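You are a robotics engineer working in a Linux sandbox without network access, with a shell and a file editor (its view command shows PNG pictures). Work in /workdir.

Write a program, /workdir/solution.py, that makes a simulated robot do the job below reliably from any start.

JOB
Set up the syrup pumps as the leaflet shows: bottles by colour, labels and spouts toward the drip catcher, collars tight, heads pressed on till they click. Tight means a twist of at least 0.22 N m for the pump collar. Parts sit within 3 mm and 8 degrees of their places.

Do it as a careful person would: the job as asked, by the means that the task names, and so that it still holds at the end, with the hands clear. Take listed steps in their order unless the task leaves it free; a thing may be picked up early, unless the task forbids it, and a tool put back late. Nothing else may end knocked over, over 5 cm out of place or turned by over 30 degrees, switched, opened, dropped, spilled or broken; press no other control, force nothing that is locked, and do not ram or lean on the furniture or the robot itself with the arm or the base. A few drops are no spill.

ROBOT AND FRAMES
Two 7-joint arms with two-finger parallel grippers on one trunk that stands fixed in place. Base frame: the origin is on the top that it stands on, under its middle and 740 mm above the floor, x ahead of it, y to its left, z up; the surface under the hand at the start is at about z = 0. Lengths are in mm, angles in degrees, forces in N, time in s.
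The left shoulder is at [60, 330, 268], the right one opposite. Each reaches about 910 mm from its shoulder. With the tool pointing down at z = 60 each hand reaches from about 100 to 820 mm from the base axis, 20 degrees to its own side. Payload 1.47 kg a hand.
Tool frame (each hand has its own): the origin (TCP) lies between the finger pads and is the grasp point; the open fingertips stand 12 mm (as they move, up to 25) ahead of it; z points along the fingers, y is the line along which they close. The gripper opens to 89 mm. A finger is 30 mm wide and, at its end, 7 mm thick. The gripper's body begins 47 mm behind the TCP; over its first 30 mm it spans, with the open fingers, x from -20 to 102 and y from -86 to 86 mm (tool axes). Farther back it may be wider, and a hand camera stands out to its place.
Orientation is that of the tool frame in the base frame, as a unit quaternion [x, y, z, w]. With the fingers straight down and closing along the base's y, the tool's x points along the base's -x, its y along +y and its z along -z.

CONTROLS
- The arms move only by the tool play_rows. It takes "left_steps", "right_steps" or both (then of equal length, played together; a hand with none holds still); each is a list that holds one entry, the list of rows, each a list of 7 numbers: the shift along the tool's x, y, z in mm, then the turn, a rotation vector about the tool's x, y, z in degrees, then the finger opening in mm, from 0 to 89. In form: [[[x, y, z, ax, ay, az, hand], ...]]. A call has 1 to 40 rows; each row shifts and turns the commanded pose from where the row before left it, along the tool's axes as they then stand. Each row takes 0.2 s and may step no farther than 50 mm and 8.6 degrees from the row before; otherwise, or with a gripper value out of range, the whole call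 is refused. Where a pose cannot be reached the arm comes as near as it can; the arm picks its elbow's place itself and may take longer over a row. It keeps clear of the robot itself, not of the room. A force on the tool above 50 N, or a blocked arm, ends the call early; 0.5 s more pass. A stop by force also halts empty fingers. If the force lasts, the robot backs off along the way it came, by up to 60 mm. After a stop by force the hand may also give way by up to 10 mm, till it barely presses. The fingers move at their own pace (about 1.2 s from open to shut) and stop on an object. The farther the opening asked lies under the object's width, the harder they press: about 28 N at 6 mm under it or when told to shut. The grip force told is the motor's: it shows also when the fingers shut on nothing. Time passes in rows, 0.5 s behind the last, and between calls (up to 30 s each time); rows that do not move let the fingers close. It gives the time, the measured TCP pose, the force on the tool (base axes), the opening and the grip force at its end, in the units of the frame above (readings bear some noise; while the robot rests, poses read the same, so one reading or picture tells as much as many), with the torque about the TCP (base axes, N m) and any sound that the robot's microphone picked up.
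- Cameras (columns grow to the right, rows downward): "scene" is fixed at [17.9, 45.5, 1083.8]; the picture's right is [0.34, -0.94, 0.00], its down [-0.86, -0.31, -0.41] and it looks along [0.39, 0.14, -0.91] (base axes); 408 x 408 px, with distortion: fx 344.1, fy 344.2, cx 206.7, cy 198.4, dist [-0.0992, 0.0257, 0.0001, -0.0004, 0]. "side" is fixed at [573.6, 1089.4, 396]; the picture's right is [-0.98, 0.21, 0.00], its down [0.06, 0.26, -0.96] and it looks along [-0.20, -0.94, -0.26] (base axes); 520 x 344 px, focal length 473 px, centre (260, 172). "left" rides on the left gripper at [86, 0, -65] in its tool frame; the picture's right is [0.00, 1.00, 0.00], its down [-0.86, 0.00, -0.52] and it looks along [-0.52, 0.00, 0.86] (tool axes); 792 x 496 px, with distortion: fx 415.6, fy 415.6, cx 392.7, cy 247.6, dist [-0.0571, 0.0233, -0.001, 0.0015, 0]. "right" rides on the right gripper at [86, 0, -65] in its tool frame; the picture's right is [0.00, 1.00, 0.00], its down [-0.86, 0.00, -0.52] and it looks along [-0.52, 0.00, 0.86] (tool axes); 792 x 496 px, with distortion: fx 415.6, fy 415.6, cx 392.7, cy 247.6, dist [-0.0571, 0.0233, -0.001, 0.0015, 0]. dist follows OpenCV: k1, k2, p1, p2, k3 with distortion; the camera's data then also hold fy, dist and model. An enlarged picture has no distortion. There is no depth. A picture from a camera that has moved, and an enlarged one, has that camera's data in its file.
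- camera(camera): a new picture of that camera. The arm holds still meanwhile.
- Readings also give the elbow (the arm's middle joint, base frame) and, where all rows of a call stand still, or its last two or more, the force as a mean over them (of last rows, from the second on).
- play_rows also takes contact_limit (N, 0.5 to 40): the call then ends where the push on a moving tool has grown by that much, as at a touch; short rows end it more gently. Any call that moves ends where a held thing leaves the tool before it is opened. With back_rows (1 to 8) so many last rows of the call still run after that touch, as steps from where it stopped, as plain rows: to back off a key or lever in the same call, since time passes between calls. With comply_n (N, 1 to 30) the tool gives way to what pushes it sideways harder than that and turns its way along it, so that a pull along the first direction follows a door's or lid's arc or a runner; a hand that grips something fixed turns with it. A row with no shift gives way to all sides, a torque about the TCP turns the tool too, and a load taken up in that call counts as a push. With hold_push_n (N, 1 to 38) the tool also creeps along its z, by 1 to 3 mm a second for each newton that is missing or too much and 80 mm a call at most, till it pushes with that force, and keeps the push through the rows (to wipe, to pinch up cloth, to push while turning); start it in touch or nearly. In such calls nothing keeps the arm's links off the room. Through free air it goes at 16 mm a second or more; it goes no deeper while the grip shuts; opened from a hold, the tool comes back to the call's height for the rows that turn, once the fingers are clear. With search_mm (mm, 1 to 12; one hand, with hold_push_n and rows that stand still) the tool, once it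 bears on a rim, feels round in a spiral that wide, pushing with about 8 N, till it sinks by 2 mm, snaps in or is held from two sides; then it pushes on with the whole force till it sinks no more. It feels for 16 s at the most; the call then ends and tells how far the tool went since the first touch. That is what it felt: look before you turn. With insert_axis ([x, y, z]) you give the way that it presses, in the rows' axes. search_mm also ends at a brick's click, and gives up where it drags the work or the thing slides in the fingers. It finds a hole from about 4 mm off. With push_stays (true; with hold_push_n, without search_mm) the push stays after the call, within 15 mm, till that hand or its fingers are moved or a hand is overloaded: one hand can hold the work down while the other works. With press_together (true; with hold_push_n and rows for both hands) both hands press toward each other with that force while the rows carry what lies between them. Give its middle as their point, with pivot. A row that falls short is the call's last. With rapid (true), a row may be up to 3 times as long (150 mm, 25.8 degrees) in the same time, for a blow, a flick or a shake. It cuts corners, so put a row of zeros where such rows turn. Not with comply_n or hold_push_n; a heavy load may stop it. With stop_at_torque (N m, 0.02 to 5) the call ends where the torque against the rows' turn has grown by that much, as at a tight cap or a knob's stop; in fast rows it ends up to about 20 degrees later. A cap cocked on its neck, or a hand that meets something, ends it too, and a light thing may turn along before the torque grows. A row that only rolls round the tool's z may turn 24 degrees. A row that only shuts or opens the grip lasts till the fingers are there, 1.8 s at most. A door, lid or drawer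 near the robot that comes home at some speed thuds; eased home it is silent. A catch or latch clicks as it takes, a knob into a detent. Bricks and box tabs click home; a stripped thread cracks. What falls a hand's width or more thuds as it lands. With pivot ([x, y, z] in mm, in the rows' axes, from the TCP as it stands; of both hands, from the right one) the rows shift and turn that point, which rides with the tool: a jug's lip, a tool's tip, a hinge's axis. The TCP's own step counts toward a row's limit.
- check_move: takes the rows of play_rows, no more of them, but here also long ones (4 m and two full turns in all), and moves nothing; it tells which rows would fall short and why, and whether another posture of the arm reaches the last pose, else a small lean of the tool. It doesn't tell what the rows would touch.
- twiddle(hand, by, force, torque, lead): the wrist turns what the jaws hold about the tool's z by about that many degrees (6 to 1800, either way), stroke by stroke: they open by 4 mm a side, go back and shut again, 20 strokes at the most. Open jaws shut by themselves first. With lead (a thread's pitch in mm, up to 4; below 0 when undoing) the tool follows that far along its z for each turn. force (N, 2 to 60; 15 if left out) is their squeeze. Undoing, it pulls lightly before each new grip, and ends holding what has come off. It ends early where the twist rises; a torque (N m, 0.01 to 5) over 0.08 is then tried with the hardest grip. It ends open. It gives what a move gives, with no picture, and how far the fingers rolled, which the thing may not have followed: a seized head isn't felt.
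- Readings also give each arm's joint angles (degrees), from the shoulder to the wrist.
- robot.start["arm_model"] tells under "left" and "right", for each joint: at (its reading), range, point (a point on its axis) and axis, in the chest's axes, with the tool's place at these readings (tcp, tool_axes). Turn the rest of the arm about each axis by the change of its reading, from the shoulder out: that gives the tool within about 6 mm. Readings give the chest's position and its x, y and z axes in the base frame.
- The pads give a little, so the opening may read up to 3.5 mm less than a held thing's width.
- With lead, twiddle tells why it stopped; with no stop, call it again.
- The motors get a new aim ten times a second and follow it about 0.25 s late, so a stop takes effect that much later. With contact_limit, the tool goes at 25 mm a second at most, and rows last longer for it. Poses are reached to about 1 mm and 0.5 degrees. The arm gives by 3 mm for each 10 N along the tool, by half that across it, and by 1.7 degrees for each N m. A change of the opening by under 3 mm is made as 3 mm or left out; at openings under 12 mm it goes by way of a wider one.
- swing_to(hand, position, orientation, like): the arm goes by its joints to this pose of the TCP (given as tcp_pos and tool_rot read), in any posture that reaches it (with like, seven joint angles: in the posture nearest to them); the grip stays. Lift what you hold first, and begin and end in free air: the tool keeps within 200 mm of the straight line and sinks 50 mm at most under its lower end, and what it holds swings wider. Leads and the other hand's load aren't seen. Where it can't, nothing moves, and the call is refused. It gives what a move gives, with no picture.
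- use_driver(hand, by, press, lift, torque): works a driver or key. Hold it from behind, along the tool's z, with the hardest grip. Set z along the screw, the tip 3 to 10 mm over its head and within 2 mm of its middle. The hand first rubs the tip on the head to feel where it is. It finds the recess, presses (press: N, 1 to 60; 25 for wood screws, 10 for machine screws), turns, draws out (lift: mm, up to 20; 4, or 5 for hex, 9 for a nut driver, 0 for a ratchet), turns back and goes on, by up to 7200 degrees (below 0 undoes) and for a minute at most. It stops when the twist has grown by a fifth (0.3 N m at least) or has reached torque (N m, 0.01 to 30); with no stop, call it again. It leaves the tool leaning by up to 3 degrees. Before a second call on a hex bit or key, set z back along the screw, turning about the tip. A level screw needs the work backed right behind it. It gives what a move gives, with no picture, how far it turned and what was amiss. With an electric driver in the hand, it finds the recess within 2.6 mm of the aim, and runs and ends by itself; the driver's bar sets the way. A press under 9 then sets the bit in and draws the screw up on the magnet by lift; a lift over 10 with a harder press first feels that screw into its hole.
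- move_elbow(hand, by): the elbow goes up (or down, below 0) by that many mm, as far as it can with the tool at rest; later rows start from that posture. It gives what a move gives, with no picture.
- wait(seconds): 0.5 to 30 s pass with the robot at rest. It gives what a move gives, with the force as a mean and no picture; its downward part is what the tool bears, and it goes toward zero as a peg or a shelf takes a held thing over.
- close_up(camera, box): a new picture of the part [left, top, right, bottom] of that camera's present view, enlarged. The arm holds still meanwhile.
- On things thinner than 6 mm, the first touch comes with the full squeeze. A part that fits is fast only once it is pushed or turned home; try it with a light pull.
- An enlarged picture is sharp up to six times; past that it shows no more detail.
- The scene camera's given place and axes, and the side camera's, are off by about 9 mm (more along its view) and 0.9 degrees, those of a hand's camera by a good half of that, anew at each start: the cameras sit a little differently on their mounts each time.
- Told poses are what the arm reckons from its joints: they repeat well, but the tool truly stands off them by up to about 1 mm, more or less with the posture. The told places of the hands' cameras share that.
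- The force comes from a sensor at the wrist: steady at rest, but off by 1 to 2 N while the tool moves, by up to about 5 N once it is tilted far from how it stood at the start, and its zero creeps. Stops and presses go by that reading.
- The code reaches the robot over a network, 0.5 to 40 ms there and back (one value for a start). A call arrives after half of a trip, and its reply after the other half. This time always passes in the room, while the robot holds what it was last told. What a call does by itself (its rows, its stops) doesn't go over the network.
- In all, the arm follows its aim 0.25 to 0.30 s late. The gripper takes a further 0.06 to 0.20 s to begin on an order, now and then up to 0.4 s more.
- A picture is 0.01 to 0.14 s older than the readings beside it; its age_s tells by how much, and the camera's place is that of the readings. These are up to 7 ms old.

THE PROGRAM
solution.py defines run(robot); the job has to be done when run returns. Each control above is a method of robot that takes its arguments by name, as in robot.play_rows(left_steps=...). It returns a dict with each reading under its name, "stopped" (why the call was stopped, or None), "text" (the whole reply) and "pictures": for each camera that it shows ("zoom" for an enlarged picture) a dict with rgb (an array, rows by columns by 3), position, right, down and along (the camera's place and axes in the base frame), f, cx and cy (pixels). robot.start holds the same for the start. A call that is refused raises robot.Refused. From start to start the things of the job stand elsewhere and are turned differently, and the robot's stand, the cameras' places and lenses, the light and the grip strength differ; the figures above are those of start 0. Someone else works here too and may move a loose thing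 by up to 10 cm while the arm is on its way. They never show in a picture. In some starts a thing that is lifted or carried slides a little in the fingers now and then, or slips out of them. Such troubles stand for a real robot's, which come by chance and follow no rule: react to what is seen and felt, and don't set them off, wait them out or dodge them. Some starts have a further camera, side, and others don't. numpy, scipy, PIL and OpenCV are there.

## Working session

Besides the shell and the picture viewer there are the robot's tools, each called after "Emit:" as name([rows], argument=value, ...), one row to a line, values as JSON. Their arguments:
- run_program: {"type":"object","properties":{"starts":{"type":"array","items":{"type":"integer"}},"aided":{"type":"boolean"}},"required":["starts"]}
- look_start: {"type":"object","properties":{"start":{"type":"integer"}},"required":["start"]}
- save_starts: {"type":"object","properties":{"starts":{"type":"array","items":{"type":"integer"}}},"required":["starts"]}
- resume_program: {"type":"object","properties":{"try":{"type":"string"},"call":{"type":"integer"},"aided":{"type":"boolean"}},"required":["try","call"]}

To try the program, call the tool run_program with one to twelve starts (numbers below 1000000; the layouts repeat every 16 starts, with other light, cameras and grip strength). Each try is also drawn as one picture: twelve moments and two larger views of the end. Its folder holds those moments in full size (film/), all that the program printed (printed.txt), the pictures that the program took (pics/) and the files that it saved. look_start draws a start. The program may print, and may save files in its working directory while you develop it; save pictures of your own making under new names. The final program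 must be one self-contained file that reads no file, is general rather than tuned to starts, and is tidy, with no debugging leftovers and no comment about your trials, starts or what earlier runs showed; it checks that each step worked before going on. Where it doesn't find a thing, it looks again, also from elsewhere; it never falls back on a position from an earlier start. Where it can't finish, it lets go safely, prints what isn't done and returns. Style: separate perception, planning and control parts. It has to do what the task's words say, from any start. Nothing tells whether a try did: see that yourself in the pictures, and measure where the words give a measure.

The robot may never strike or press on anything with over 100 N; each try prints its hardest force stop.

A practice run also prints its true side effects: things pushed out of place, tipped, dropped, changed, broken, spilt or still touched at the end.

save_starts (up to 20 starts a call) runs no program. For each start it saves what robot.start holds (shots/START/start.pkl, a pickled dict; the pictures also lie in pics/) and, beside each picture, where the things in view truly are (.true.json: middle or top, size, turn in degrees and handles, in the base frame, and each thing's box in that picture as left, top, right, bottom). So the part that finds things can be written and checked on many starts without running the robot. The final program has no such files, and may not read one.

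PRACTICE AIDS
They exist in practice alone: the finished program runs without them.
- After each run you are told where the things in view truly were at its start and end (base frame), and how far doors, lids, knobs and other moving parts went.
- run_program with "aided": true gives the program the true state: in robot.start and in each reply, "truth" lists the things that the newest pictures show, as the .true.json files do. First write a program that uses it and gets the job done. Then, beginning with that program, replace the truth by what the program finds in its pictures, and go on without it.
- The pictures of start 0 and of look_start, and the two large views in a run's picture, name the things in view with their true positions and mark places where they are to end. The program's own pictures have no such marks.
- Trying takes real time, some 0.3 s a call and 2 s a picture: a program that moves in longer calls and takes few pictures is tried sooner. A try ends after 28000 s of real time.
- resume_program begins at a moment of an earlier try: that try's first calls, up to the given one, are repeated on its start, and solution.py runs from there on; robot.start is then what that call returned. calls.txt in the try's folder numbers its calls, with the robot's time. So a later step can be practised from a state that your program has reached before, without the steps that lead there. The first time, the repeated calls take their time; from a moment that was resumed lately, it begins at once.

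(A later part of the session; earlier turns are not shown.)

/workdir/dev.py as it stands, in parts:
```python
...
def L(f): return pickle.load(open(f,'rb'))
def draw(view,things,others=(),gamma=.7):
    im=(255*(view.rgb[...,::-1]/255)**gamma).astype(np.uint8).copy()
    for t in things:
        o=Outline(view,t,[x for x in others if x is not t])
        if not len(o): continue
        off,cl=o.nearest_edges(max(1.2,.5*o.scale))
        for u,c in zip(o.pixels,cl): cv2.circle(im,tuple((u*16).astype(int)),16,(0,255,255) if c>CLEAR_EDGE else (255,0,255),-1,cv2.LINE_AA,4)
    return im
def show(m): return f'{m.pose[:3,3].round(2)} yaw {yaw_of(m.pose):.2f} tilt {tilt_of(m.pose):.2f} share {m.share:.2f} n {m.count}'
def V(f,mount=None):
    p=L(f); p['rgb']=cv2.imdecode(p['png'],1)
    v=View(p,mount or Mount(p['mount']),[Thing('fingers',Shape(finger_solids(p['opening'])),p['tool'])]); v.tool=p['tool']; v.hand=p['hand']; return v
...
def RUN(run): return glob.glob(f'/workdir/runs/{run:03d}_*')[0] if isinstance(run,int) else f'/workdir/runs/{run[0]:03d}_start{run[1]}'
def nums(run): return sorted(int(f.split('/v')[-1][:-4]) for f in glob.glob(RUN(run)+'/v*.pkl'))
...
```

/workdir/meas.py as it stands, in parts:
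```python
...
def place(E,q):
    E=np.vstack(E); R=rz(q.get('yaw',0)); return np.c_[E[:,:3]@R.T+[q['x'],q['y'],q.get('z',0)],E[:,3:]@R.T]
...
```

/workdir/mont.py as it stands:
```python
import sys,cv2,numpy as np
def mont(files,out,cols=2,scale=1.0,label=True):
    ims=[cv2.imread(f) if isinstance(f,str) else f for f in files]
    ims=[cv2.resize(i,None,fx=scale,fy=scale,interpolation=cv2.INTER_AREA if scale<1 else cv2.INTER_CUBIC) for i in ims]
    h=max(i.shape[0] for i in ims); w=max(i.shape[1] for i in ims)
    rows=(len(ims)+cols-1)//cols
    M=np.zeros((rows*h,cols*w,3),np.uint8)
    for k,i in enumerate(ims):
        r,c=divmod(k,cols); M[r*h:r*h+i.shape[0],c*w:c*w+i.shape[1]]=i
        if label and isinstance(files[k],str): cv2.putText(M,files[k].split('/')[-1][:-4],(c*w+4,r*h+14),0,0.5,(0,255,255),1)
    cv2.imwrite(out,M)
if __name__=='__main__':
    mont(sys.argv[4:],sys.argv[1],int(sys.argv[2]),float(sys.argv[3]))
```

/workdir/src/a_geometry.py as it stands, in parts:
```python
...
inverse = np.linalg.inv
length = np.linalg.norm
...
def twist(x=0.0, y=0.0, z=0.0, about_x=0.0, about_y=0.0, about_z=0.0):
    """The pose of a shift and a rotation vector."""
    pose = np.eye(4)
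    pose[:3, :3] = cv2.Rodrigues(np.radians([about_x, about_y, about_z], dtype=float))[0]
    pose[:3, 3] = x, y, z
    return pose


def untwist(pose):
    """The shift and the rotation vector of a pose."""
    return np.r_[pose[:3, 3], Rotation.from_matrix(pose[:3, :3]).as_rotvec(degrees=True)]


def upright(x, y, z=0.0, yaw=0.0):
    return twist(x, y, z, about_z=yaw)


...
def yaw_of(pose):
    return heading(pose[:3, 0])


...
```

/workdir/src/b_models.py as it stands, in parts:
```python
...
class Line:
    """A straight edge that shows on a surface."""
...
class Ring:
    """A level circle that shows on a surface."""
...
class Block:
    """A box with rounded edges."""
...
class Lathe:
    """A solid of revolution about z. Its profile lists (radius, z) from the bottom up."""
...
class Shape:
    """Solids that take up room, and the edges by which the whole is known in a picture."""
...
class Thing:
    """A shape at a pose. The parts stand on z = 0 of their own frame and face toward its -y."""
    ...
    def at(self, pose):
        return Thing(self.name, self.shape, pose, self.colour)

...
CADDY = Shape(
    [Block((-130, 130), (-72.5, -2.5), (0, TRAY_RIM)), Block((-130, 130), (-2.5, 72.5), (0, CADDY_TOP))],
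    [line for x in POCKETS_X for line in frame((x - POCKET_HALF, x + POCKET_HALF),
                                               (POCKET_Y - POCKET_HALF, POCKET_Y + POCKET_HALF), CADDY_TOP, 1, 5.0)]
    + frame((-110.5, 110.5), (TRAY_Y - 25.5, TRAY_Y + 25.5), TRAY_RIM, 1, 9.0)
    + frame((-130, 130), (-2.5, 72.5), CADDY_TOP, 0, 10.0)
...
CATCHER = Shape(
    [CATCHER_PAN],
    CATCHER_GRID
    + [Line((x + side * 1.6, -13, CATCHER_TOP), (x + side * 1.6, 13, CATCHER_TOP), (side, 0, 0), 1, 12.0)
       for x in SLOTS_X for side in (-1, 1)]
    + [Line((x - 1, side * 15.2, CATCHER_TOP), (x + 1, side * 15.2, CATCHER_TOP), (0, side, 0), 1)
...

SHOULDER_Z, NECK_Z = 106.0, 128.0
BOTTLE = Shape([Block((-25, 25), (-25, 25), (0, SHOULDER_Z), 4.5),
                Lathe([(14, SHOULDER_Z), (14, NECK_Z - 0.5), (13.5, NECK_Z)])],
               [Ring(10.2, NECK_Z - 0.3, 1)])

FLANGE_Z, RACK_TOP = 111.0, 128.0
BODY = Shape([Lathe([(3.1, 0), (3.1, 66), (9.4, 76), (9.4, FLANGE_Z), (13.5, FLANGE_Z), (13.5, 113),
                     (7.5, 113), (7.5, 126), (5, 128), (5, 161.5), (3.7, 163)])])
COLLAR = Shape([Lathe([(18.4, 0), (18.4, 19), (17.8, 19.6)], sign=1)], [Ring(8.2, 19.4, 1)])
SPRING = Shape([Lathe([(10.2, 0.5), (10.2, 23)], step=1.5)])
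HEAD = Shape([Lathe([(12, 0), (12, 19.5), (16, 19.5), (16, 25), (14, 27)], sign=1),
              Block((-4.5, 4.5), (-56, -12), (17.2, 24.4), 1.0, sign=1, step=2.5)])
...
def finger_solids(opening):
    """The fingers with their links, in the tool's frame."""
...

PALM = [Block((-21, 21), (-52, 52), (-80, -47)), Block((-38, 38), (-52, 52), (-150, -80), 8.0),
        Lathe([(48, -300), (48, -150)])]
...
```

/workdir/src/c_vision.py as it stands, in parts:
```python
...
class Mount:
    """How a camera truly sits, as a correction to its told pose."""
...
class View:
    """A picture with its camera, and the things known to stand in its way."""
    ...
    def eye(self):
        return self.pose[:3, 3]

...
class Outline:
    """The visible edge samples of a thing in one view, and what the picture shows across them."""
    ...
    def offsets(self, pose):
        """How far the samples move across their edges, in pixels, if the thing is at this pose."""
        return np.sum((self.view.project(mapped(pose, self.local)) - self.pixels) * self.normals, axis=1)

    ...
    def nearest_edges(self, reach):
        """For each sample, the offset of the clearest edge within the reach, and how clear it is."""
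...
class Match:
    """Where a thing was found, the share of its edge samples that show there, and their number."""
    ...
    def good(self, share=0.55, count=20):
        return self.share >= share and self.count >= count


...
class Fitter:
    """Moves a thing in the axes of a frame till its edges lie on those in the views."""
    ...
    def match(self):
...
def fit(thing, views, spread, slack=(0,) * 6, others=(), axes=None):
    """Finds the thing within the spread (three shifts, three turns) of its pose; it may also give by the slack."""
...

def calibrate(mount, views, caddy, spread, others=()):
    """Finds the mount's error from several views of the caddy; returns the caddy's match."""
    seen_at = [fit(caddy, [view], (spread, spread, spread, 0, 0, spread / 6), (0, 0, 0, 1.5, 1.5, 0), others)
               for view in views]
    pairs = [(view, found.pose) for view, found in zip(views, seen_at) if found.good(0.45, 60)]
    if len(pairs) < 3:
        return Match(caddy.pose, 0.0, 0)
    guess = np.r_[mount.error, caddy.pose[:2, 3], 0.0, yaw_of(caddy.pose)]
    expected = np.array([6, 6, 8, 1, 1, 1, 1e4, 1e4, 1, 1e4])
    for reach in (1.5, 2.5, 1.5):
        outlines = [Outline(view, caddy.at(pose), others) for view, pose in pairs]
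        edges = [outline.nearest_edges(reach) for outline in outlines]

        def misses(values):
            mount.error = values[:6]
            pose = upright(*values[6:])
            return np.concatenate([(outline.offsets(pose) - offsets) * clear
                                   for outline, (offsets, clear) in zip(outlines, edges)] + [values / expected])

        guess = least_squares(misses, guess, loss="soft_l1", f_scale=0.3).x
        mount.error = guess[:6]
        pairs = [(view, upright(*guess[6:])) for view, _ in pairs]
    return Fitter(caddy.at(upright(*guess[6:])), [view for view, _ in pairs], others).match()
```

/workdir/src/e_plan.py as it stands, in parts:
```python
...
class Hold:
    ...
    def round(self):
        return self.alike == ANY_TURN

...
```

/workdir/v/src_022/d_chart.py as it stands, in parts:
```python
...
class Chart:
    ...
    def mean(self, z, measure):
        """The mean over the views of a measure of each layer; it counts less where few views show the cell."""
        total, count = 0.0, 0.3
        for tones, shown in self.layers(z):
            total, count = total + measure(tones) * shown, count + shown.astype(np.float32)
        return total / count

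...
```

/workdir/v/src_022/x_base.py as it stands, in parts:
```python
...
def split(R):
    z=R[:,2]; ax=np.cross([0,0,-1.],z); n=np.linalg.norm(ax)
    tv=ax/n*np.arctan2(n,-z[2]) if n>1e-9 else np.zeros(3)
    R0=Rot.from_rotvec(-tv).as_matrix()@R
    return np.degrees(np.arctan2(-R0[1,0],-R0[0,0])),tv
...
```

```bash
cd /workdir; cat > x/b1.py <<'E'
import sys; sys.path.insert(0,'/workdir')
from dev import *
ims=[]
for n,pose in ((273,upright(547,492,0,-101)),(278,upright(547,492,45,-103)),(407,upright(325,445,19,-61)),(359,upright(296,281,46,-27))):
    v=V(f'runs/026_start16/v{n}.pkl'); v.mount.error=np.array([-5.4, -3.18, 0.68, 0.03, 0.48, -0.42])
    ims.append(draw(v,[Thing('b',BOTTLE,pose)]))
mont(ims,'v/m.png',2,1.)
E
python3 x/b1.py
```

```text
(no output)
```

View /workdir/v/m.png

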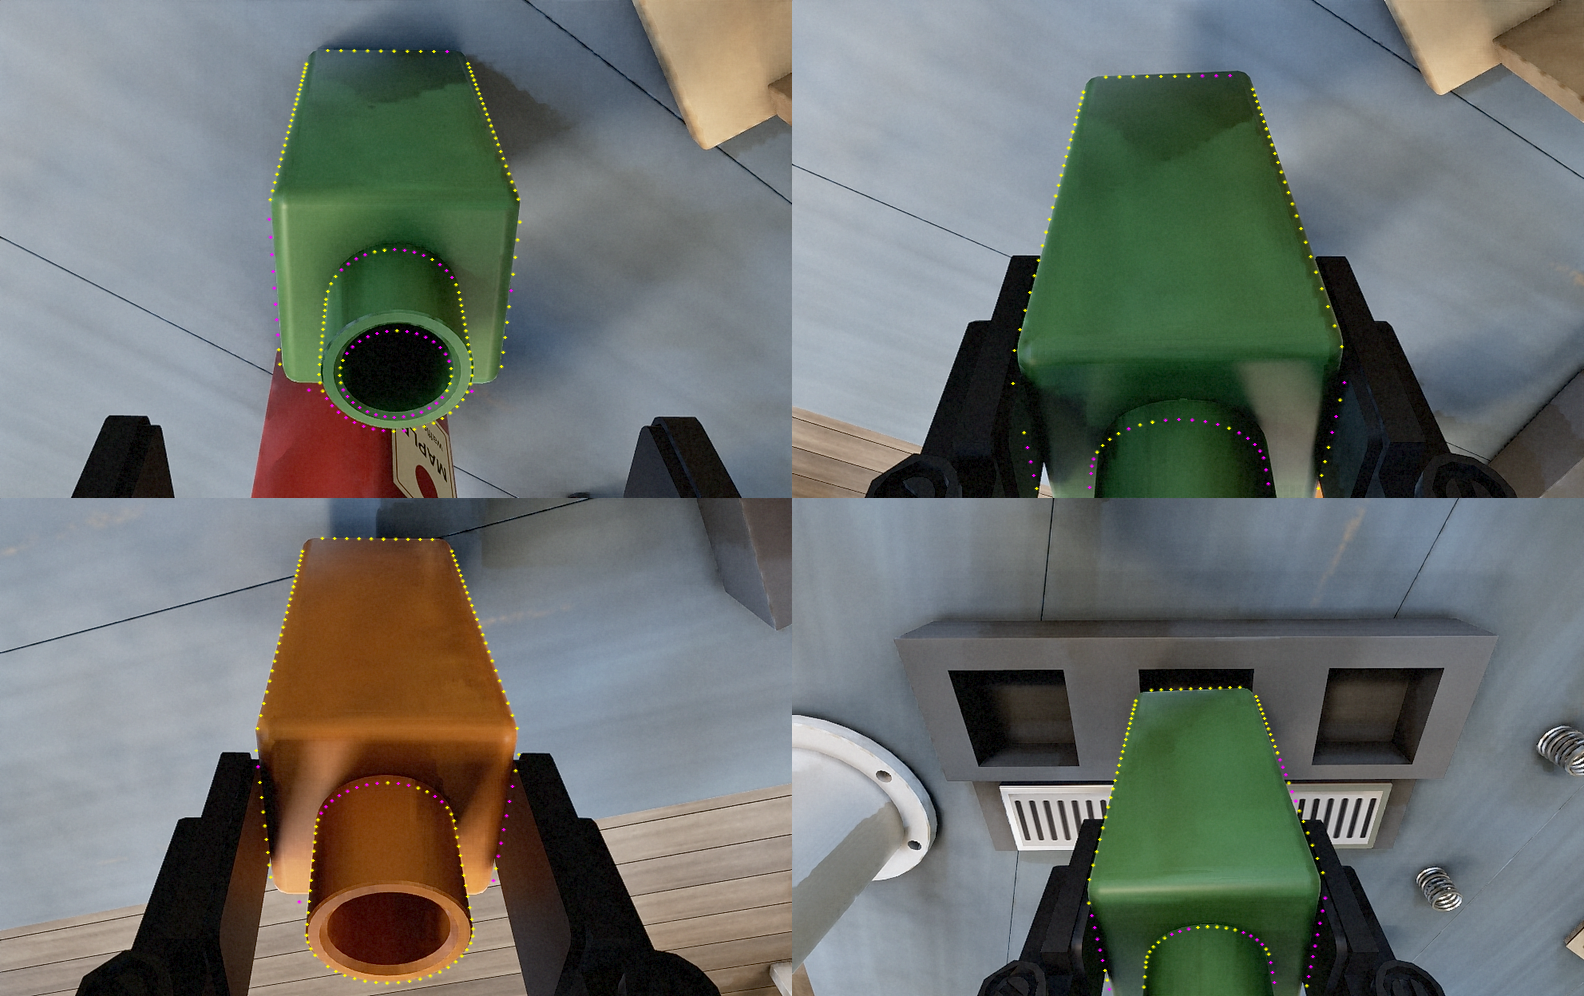

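```bash
cd /workdir; python3 - <<'E'
import re
p='src/b_models.py'; s=open(p).read()
s=s.replace('''PALM = [Block''','''OPEN_FINGERS = Shape(
    finger_solids(88.8)[:2],
    [Line(np.multiply(start, (1, side, 1)), np.multiply(end, (1, side, 1)), np.multiply(outward, (1, side, 1)), 1, step)
     for start, end, outward, step in (((14.5, 47.4, 11.15), (14.5, 50.6, 11.15), (0, 0, 1), 0.3),
                                       ((11, 44.6, 10.8), (-11, 44.6, 10.8), (0, -1, 0), 2.0),
                                       ((-15, 44.8, 7.5), (-15, 44.8, 0.5), (0, -1, 0), 1.0),
                                       ((15, 52.05, 9.5), (15, 52.05, 2.5), (0, 1, 0), 1.0)) for side in (-1, 1)],
    outlined=False)

PALM = [Block''')
open(p,'w').write(s)
p='src/c_vision.py'; s=open(p).read()
i=s.index('def calibrate(')
s=s[:i]+'''def calibrate(mount, views, caddy, spread, others=(), close_view=None):
    """Finds the mount's error from several views of the caddy; returns the caddy's match.

    A view of the open fingers, posed in the tool's frame, pins down the camera's place.
    """
    seen_at = [fit(caddy, [view], (spread, spread, spread, 0, 0, spread / 6), (0, 0, 0, 1.5, 1.5, 0), others)
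               for view in views]
    pairs = [(view, found.pose) for view, found in zip(views, seen_at) if found.good(0.45, 60)]
    if len(pairs) < 3:
        return Match(caddy.pose, 0.0, 0)
    guess = np.r_[mount.error, caddy.pose[:2, 3], 0.0, yaw_of(caddy.pose)]
    expected = np.array([6, 6, 8, 1, 1, 1, 1e4, 1e4, 1 if close_view else 0.01, 1e4])
    for reach, close_reach in ((1.5, 0), (2.5, 10), (2.0, 4), (1.5, 2)):
        outlines = [Outline(view, caddy.at(pose), others) for view, pose in pairs]
        edges = [outline.nearest_edges(reach) for outline in outlines]
        if close_view and close_reach:
            fingers = Outline(close_view, Thing("fingers", OPEN_FINGERS, np.eye(4)))
            finger_edges = fingers.nearest_edges(close_reach)

        def misses(values):
            mount.error = values[:6]
            pose = upright(*values[6:])
            found = [(outline.offsets(pose) - offsets) * clear for outline, (offsets, clear) in zip(outlines, edges)]
            if close_view and close_reach:
                found += [(fingers.offsets(np.eye(4)) - finger_edges[0]) * finger_edges[1]] * 12
            return np.concatenate([*found, values / expected])

        guess = least_squares(misses, guess, loss="soft_l1", f_scale=0.3).x
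        mount.error = guess[:6]
        pairs = [(view, upright(*guess[6:])) for view, _ in pairs]
    return Fitter(caddy.at(upright(*guess[6:])), [view for view, _ in pairs], others).match()
'''
open(p,'w').write(s)
E
cat > x/f4.py <<'E'
import sys; sys.path.insert(0,'/workdir')
from dev import *
np.set_printoptions(precision=2)
D=L('v/fcal.pkl'); out={}
for run,d in D.items():
    m=Mount(d['g'][:6]+[.7,-.7,1,.1,.1,0]); ns=[n for n in nums(run) if n<=d['last']]
    vs=[V(f'{RUN(run)}/v{n:03d}.pkl',m) for n in ns]
    zoom=[v for v in vs if not v.dist.any()][-d['k']:]
    cv=View(d['pic'],m); cv.told=inverse(d['pic']['tool'])@cv.told
    mt=calibrate(m,zoom,Thing('caddy',CADDY,upright(*d['g'][6:])),4.,(),cv)
    r=[]
    for ln in OPEN_FINGERS.features:
        o=Outline(cv,Thing('f',Shape([Block((0,1),(0,1),(0,1))],[ln],False),np.eye(4)))
        r.append(np.median(o.nearest_edges(3)[0])/4 if len(o) else np.nan)
    print(run,m.error-d['g'][:6],show(mt),np.array(r),flush=True); out[run]=m.error.copy()
pickle.dump(out,open('v/mounts.pkl','wb'))
E
time python3 x/f4.py
```

```text
(19, 0) [ 0.71  0.07  0.36  0.05 -0.11  0.07] [281.94 254.09  -0.52] yaw -28.95 tilt 0.00 share 0.90 n 1810 [ 0.03 -0.01 -0.03  0.02 -0.09 -0.04 -0.06  0.02]
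(19, 2) [ 1.41  0.12 -0.08  0.02 -0.19 -0.05] [219.66 240.71  -0.2 ] yaw -123.17 tilt 0.00 share 0.93 n 1455 [-0.05 -0.06 -0.    0.02  0.06  0.09  0.03  0.05]
(19, 9) [ 0.44  0.59  0.02  0.11 -0.07 -0.03] [287.15 169.34  -0.32] yaw -56.05 tilt 0.00 share 0.92 n 1814 [ 0.04  0.14  0.01  0.04 -0.02 -0.02  0.01  0.02]
(19, 13) [ 1.37 -0.88  0.81 -0.08 -0.22  0.18] [471.94 135.02  -1.  ] yaw 40.85 tilt 0.00 share 0.96 n 1486 [-0.    0.05 -0.03  0.03  0.02  0.03 -0.02  0.03]
(20, 1) [ 0.22 -1.08  0.5  -0.11 -0.04  0.38] [424.68  92.35  -1.03] yaw -140.49 tilt 0.00 share 0.95 n 1487 [ 0.08  0.08  0.01  0.02 -0.07 -0.05 -0.07 -0.04]
(20, 3) [-1.29  0.04 -0.07  0.02  0.2  -0.02] [444.44 182.56  -0.17] yaw -156.16 tilt 0.00 share 0.95 n 1785 [-0.   -0.13  0.04 -0.01  0.01  0.04  0.    0.04]
(20, 4) [-0.54  0.63  0.23  0.11  0.08  0.19] [365.86 233.59  -0.25] yaw -4.83 tilt 0.00 share 0.92 n 1780 [ 0.04 -0.06  0.01  0.01 -0.03  0.01 -0.02  0.06]
(20, 5) [-0.5  -0.47 -0.32 -0.07  0.07 -0.02] [394.6  207.2    0.02] yaw -138.18 tilt 0.00 share 0.97 n 1759 [ 0.04  0.01  0.02  0.01  0.02  0.05 -0.03  0.  ]
(20, 6) [-0.95  0.2  -0.21  0.04  0.15  0.1 ] [382.39 278.44  -0.12] yaw -49.42 tilt 0.00 share 0.92 n 1784 [ 0.05  0.02  0.03 -0.    0.    0.02 -0.02  0.02]
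(20, 7) [ 0.28  0.52 -0.08  0.07 -0.04  0.06] [379.24 198.67   0.17] yaw -119.10 tilt 0.00 share 0.96 n 1758 [-0.13 -0.12 -0.01  0.01  0.06  0.09  0.04  0.12]
(20, 8) [ 1.03 -0.24 -0.14 -0.04 -0.15 -0.  ] [358.84 339.33  -0.  ] yaw -56.10 tilt 0.00 share 0.93 n 1762 [ 0.01 -0.06 -0.02  0.02  0.02  0.06 -0.01  0.04]
(20, 10) [ 0.18 -0.42 -0.11 -0.05 -0.02  0.06] [377.36 130.67  -0.17] yaw -33.30 tilt 0.00 share 0.96 n 1794 [ 0.04  0.01  0.    0.01  0.   -0.   -0.03 -0.02]
(20, 11) [-0.51  0.37  0.59  0.09  0.08 -0.09] [359.55 251.38  -0.57] yaw 14.15 tilt 0.00 share 0.97 n 1782 [ 0.06 -0.01  0.02 -0.02 -0.    0.02  0.02  0.05]
(20, 12) [ 0.78  0.48  0.36  0.11 -0.12  0.22] [412.37 175.45  -0.43] yaw -33.31 tilt 0.00 share 0.92 n 1806 [-0.03  0.07 -0.01  0.03 -0.02 -0.05  0.    0.01]
(20, 14) [ 0.09  1.03 -0.19  0.16 -0.02  0.  ] [416.16 182.17   0.06] yaw 149.05 tilt 0.00 share 0.97 n 1775 [ 0.01 -0.08  0.01  0.02  0.03  0.08  0.04  0.12]
(20, 15) [-0.03 -0.57 -0.11 -0.06  0.    0.24] [456.72 171.92  -0.48] yaw 124.93 tilt 0.00 share 0.94 n 1784 [ 0.   -0.01  0.01  0.01  0.05  0.05 -0.    0.01]
(26, 16) [ 0.51  1.08 -0.    0.21 -0.08  0.14] [281.64 254.36  -0.61] yaw -28.84 tilt 0.00 share 0.87 n 1811 [-0.03 -0.08  0.    0.04  0.06  0.1   0.03  0.15]
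(26, 17) [-0.23 -0.78 -0.49 -0.13  0.03  0.18] [423.95  91.99   0.05] yaw -140.45 tilt 0.00 share 0.95 n 1758 [-0.1  -0.16  0.01  0.01  0.11  0.18  0.    0.03]
(26, 18) [-0.63  1.51  0.68  0.28  0.11 -0.23] [218.99 241.86  -0.83] yaw -123.15 tilt 0.00 share 0.85 n 1758 [0.14 0.06 0.03 0.   0.03 0.06 0.07 0.11]
(26, 26) [-0.79 -0.48 -0.33 -0.08  0.11 -0.02] [376.08 131.96   0.08] yaw -33.35 tilt 0.00 share 0.95 n 1817 [-0.06 -0.23  0.01 -0.01  0.06  0.16 -0.01  0.03]
real	0m32.492s
user	0m56.409s
sys	0m1.415s
```

```bash
cd /workdir; cat > x/s0.py <<'E'
"samples of sightings from run logs: (kind, what, view, thing)"
import sys; sys.path.insert(0,'/workdir')
from dev import *
import re
MOUNTS=L('/workdir/v/mounts.pkl')
SH=dict(caddy=CADDY,catcher=CATCHER,bottle=BOTTLE,body=BODY,collar=COLLAR,spring=SPRING,head=HEAD)
def sightings(name,runs):
    for run in runs:
        d=RUN(run)
        for l in open(d+'/log.txt'):
            m=re.match(r'\s*v(\d+) (sight|in hand) (\w+) \[\[([^\]]*)\] yaw (\S+) tilt (\S+) share (\S+)',l)
            if m and m[3]==name and float(m[7])>.4:
                p=L(f'{d}/v{int(m[1]):03d}.pkl'); v=V(f'{d}/v{int(m[1]):03d}.pkl',Mount(MOUNTS[run]) if run in MOUNTS else None); v.raw=p; v.tag=(run[1],int(m[1]))
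                pose=upright(*map(float,m[4].split()),float(m[5]))
                yield m[2],v,pose
R26=[(26,s) for s in (16,17,18,26)]
def score(thing,v,others=()):
    o=Outline(v,thing,others)
    if not len(o): return 0
    off,cl=o.nearest_edges(max(1.5,.6*o.scale))
    return np.mean(np.minimum(cl/.5,1)*np.exp(-(off/o.scale/.25)**2))
def settle(thing,v,slack,reaches=(1.,.6,.4),axes=None):
    f=Fitter(thing,[v],(),axes)
    for r in reaches: f.settle(np.array(slack,float),r)
    return thing.at(f.pose(f.change))
def tune(make,p,steps,data,rounds=3):
    "data: [view, pose, slack]"
    def ev(p,keep=False):
        sh=make(*p); s=[]
        for d in data:
            t=settle(Thing('t',sh,d[1]),d[0],d[2],(.8,.4)); s.append(score(t,d[0]))
            if keep: d[1]=t.pose
        return np.mean(s)
    p=list(p); best=ev(p,True); print(p,best,flush=True)
    for r in range(rounds):
        for i,st in enumerate(steps):
            if not st: continue
            for sg in (1,-1):
                moved=False
                while True:
                    q=list(p); q[i]=round(q[i]+sg*st/2**r,3); s=ev(q)
                    if s>best+1e-4: p,best,moved=q,ev(q,True),True
                    else: break
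                if moved: break
        print(p,round(best,3),flush=True)
    return p
E
cat > x/s1.py <<'E'
from s0 import *
data=[]
for kind,v,pose in sightings('bottle',R26):
    if kind=='sight' and v.raw['load'] is None:
        t=[t for t in v.raw['truth'] if 'bottle' in t['name']]; t=min(t,key=lambda t:length(np.array(t['centre'][:2])-pose[:2,3]))
        data.append([v,upright(*t['centre'][:2],t['foot_top_z'][0],t['yaw']),(2,2,.3,0,0,2)])
        data[-1][1]=fit(Thing('b',BOTTLE,data[-1][1]),[v],(1.5,1.5,0,0,0,0)).pose
print(len(data))
def make(half,bevel,sh,r,nz,ri,ch,foot): return Shape([Block((-half,half),(-half,half),(foot,sh),bevel),Lathe([(r,sh),(r,nz-ch),(r-ch,nz)])],[Ring(ri,nz-.3,1)])
tune(make,[25,3,104,14,128,10.2,.5,0],[.4,1,1,.3,.8,.3,.4,0],data[::2])
E
cd x; time python3 s1.py
```

```text
25
[25, 3, 104, 14, 128, 10.2, 0.5, 0] 0.4709525584802619
[24.6, 2.0, 104, 14, 128, 10.5, 0.5, 0] 0.597
[24.6, 2.0, 104, 14, 128.4, 10.5, 0.7, 0] 0.62
[24.6, 2.5, 104.5, 14, 128.4, 10.575, 0.7, 0] 0.664
real	0m21.510s
user	0m23.877s
sys	0m0.152s
```

```bash
cd /workdir/x; cat >> s1.py <<'E'
p=[24.6, 2.5, 104.5, 14, 128.4, 10.575, 0.7, 0]
for d in data: d[1]=fit(Thing('b',make(*p),d[1]),[d[0]],(1.5,1.5,0,0,0,3)).pose
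p=tune(make,p,[.3,.6,.6,.2,.5,.2,.3,0],data)
mont([draw(d[0],[Thing('b',make(*p),d[1])])[:,150:650] for d in data[::4][:6]],'/workdir/v/m.png',3,1.)
for d in data: print(d[0].tag,d[1][:3,3],round(yaw_of(d[1]),1),round(score(Thing('b',make(*p),d[1]),d[0]),2),end='; ')
E
sed -i 's/^tune(make,\[25,3/#&/' s1.py; time python3 s1.py
```

```text
25
[24.6, 2.5, 104.5, 14, 128.4, 10.575, 0.7, 0] 0.6805030116577594
[24.6, 2.5, 104.5, 14, 128.4, 10.375, 0.7, 0] 0.686
[24.6, 2.5, 104.5, 14, 128.4, 10.475, 0.7, 0] 0.688
[24.6, 2.5, 104.5, 13.95, 128.4, 10.475, 0.7, 0] 0.692
(16, 273) [546.7 491.6  -0.4] -101.4 0.68; (16, 351) [547.6 491.4  -0.3] -104.4 0.71; (16, 364) [297.4 282.    9.9] -28.5 0.62; (16, 368) [449.6 519.2  -0.1] 21.8 0.67; (16, 383) [ 299.8 -175.4   -0.6] -89.9 0.74; (16, 398) [222.9 323.4   9.9] -28.9 0.74; (16, 402) [324.4 446.8  -0.1] -57.9 0.79; (17, 110) [612.1 562.1  -0.6] 19.6 0.58; (17, 123) [444.5  66.6   9.8] -141.4 0.62; (17, 130) [526.8 478.7  -0.4] -120.8 0.66; (17, 143) [511.5 121.5   9.9] -139.9 0.65; (17, 147) [445.8 426.6  -0.3] 67.8 0.71; (17, 162) [379.4  13.3   9.8] -140.4 0.72; (18, 211) [287.1 500.   -0.6] -94.6 0.74; (18, 224) [245.3 223.8   9.3] -123.2 0.6; (18, 228) [379.4 425.6  -0.3] -163.9 0.7; (18, 241) [292.8 294.8   9.9] -122.8 0.76; (18, 245) [392.  135.6  -0.2] -130.5 0.79; (18, 258) [200.4 152.5  10. ] -123.2 0.74; (26, 111) [523.2 379.9   0.1] -145.2 0.66; (26, 124) [394.3 159.   10.3] -32.5 0.47; (26, 128) [513.4 485.9   0.2] 127.9 0.81; (26, 143) [322.8 206.4   9.8] -32.9 0.62; (26, 147) [431.9 414.6   0.2] -131.2 0.84; (26, 160) [465.7 112.9  10.7] -33.8 0.67; 
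real	0m36.189s
user	0m41.176s
sys	0m0.288s
```

View /workdir/v/m.png

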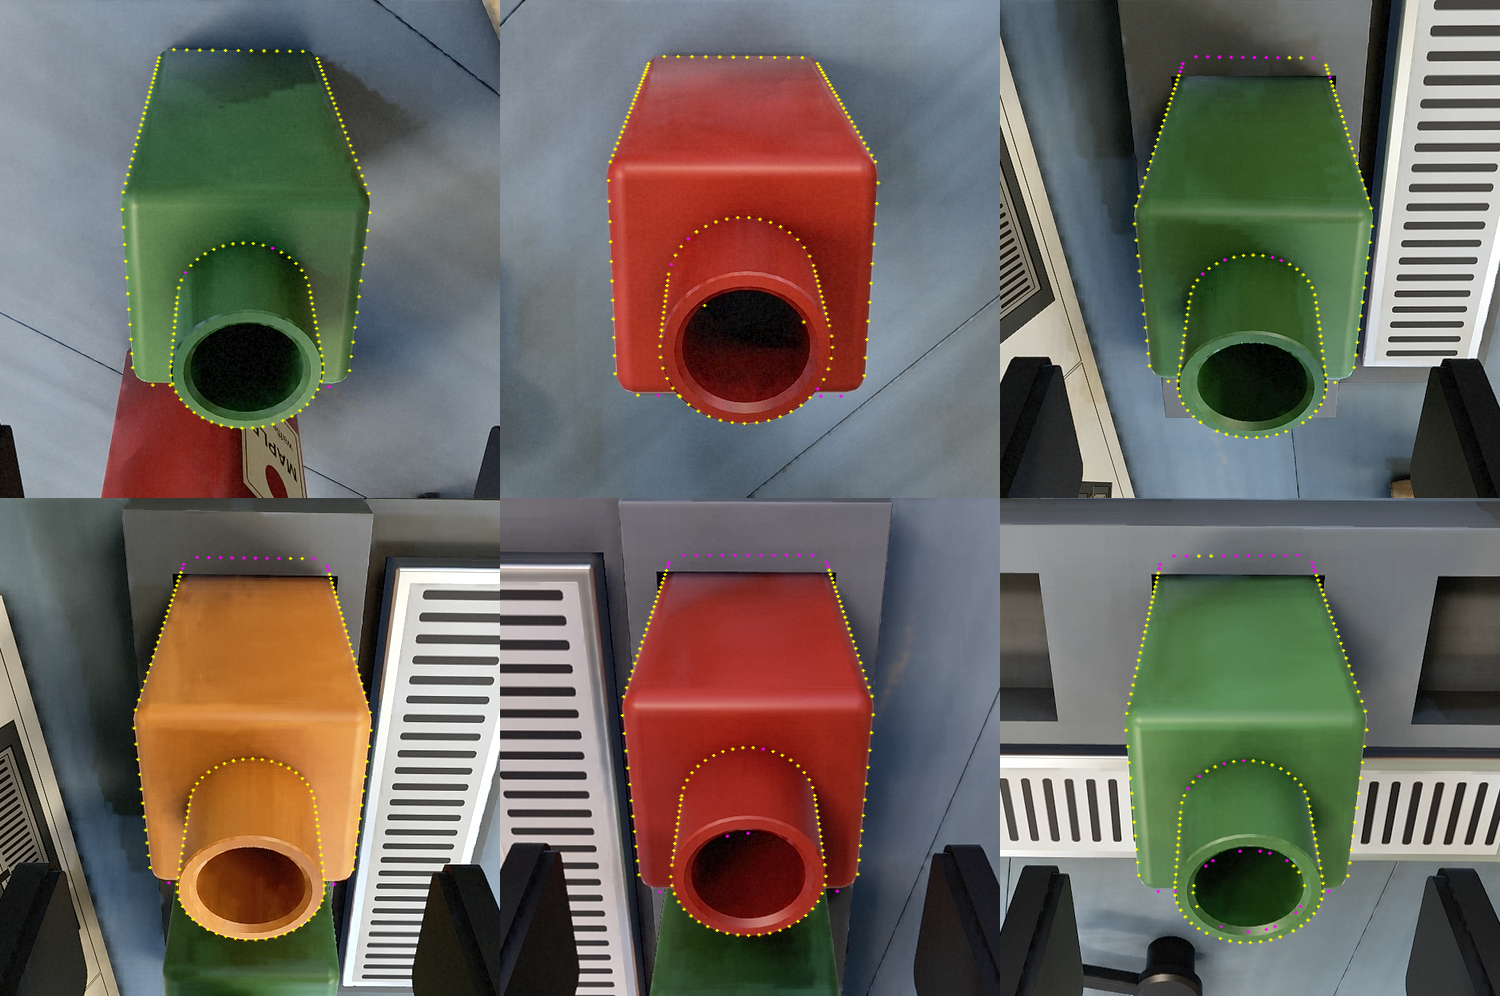

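```bash
cd /workdir/x; cat > s1.py <<'E'
from s0 import *
def truth_of(v,name,pose):
    t=[t for t in v.raw['truth'] if name in t['name']]
    return min(t,key=lambda t:length(np.array(t['centre'][:2])-pose[:2,3])) if t else None
def make(half,bevel,sh,r,nz,ri): return Shape([Block((-half,half),(-half,half),(0,sh),bevel),Lathe([(r,sh),(r,nz)])],[Ring(ri,nz,1)])
p=[24.6,2.5,104.5,14,127.6,10.3]
data=[]; hand=[]
for kind,v,pose in sightings('bottle',R26):
    t=truth_of(v,'bottle',pose); pose=upright(*t['centre'][:2],t['foot_top_z'][0],t['yaw'])
    if kind=='sight' and t['foot_top_z'][0]==0: data.append([v,fit(Thing('b',make(*p),pose),[v],(1.5,1.5,0,0,0,2)).pose,(2,2,.3,0,0,2)])
    if kind=='in hand': hand.append((v,pose,t))
p=tune(make,p,[.3,.6,.6,.2,.5,.2],data)
for v,pose,t in hand:
    pinch=v.tool@twist(z=15); m=fit(Thing('b',make(*p),pose),[v],(3,1,3,0,2,0),(0,0,0,.5,0,2),axes=pinch)
    print(v.tag,(inverse(v.tool)@m.pose)[:3,3], untwist(inverse(pose)@m.pose),round(m.share,2),v.raw['opening'])
E
time python3 s1.py
```

```text
[24.6, 2.5, 104.5, 14, 127.6, 10.3] 0.619634631388526
[24.6, 3.1, 105.1, 14, 127.6, 10.3] 0.659
[24.6, 3.1, 105.1, 13.9, 127.6, 10.4] 0.666
[24.6, 3.1, 104.95, 13.95, 127.35, 10.35] 0.68
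(16, 278) [-2.1  0.5 96.4] [ 1.  -0.3 -1.3 -0.3  0.  -0.4] 0.92 51.6
(16, 281) [ -0.8   0.3 101.7] [ 0.1 -0.3  0.6  1.   0.2  0.5] 0.86 50.0
(16, 285) [ -0.2   0.2 106.4] [ 0.  -0.2  0.2  0.9  0.2  0. ] 0.89 50.0
(16, 289) [ -0.2   0.1 106.2] [ 0.1 -1.1  0.   0.4 -0.   0.6] 0.91 50.0
(16, 296) [ -0.6   0.1 106.1] [ 1.  -0.4 -1.2  0.1  0.   0.3] 0.92 50.0
(16, 356) [-2.3 -0.  95.9] [ 0.5 -0.2 -0.  -0.3  0.1  0.2] 0.85 51.6
(16, 359) [-2.   0.3 96. ] [-0.1 -0.9 -0.2  0.5  0.   0.7] 0.83 51.6
(16, 373) [-2.   0.2 96.6] [-0.1  0.  -0.1  0.1  0.2 -0.1] 0.87 51.2
(16, 376) [-2.   0.1 96.6] [ 1.2 -1.3 -0.8  0.  -0.7 -0.2] 0.85 51.2
(16, 388) [-19.1   0.3  94.1] [ 1.2 -1.1 -1.1  0.  -0.  -0.3] 0.95 52.0
(16, 391) [-19.   -0.   94.7] [-0.4 -0.2 -0.1  0.4 -0.  -0.1] 0.9 51.6
(16, 407) [ -1.2   0.4 122.2] [-0.2 -0.2 -0.3 -0.   0.   0.4] 0.92 50.0
(17, 115) [-2.4 -0.2 95.4] [ 0.7 -1.1 -0.6 -0.   0.8 -0. ] 0.93 50.8
(17, 118) [-2.  -0.4 95.5] [ 2.   0.7  0.3  0.1 -0.8 -0.4] 0.89 50.8
(17, 135) [-0.8  0.  95.8] [-0.   0.8  0.   0.  -1.1 -0.7] 0.85 50.5
(17, 138) [-0.3  0.6 96.2] [-0.1  1.5 -0.5  0.4 -0.4  0.4] 0.85 50.5
(17, 152) [-1.8 -0.1 96.3] [ 0.1 -0.   0.3  0.1  0.6 -0.4] 0.86 51.2
(17, 155) [-1.6 -0.1 96.3] [ 2.   1.1  0.5  0.2 -0.3  0. ] 0.86 51.2
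(18, 216) [-0.9 -0.  95.8] [ 0.5 -1.4 -0.1 -0.3  0.   0.1] 0.88 50.8
(18, 219) [-0.7  0.3 96.4] [ 0.2  0.2 -0.7  0.4 -0.2  0.8] 0.82 50.8
(18, 233) [ 0.  -0.4 95.6] [ 1.3 -0.1 -0.3 -0.2 -0.1 -0.3] 0.89 50.0
(18, 236) [ 0.6 -0.3 95.2] [-0.9  0.1  0.6  0.2  0.6  0.3] 0.85 50.0
(18, 250) [-0.2 -0.6 96. ] [ 0.1 -0.3 -0.   0.2  0.2 -0.1] 0.96 50.0
(18, 253) [ 0.3 -0.4 95.7] [ 0.6 -0.2  0.2  0.  -0.1 -0.1] 0.91 50.0
(26, 116) [ 0.9 -0.  95.7] [-0.7 -0.3  0.2 -0.5 -0.2  0.3] 0.93 49.9
(26, 119) [ 1.1  0.3 96.2] [-0.2  0.1  0.  -0.3 -0.2  0.3] 0.91 49.9
(26, 133) [-0.   0.2 95.7] [-0.5 -0.4 -0.1  0.1  0.5  0.4] 0.94 49.9
(26, 136) [ 0.2  0.1 95.8] [-0.   0.  -0.  -0.1  0.5 -0.2] 0.96 49.9
(26, 152) [ 1.2  0.1 95.8] [-0.3 -0.5 -0.1 -0.1  0.1 -0.2] 1.0 49.9
(26, 155) [ 1.3  0.5 96. ] [-0.2  0.4 -0.1 -0.2  0.1  0. ] 0.95 49.9
real	0m22.966s
user	0m26.818s
sys	0m0.307s
```

```bash
cd /workdir; python3 - <<'E'
p='src/b_models.py'; s=open(p).read()
a=s.index('SHOULDER_Z, NECK_Z ='); b=s.index('FLANGE_Z, RACK_TOP')
s=s[:a]+'''SHOULDER_Z, NECK_Z = 105.0, 128.0
BOTTLE = Shape([Block((-24.6, 24.6), (-24.6, 24.6), (0, SHOULDER_Z), 3.1), Lathe([(14, SHOULDER_Z), (14, NECK_Z - 0.6)])],
               [Ring(10.35, NECK_Z - 0.6, 1)])

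'''+s[b:]
open(p,'w').write(s)
E
cd x; cat > s2.py <<'E'
from s0 import *
ims=[]
for name in ('body','collar','spring','head'):
    S=list(sightings(name,R26[1:2]))
    hand=[s for s in S if s[0]=='in hand']; si=[s for s in S if s[0]=='sight' and s[1].raw['load'] is None]
    for kind,v,pose in (si[0],hand[0],hand[1]):
        if kind=='in hand': pose=v.tool@v.raw['load'][1]
        t=Thing('t',SH[name],pose); m=fit(t,[v],(1.5,1.5,0,0,0,0),(0,0,.5,.5,.5,.5))
        ims.append(cv2.resize(draw(v,[t.at(m.pose)]),(660,414),interpolation=cv2.INTER_AREA))
mont(ims,'/workdir/v/m.png',3,1.)
E
time python3 s2.py
```

```text
real	0m2.711s
user	0m3.753s
sys	0m0.120s
```

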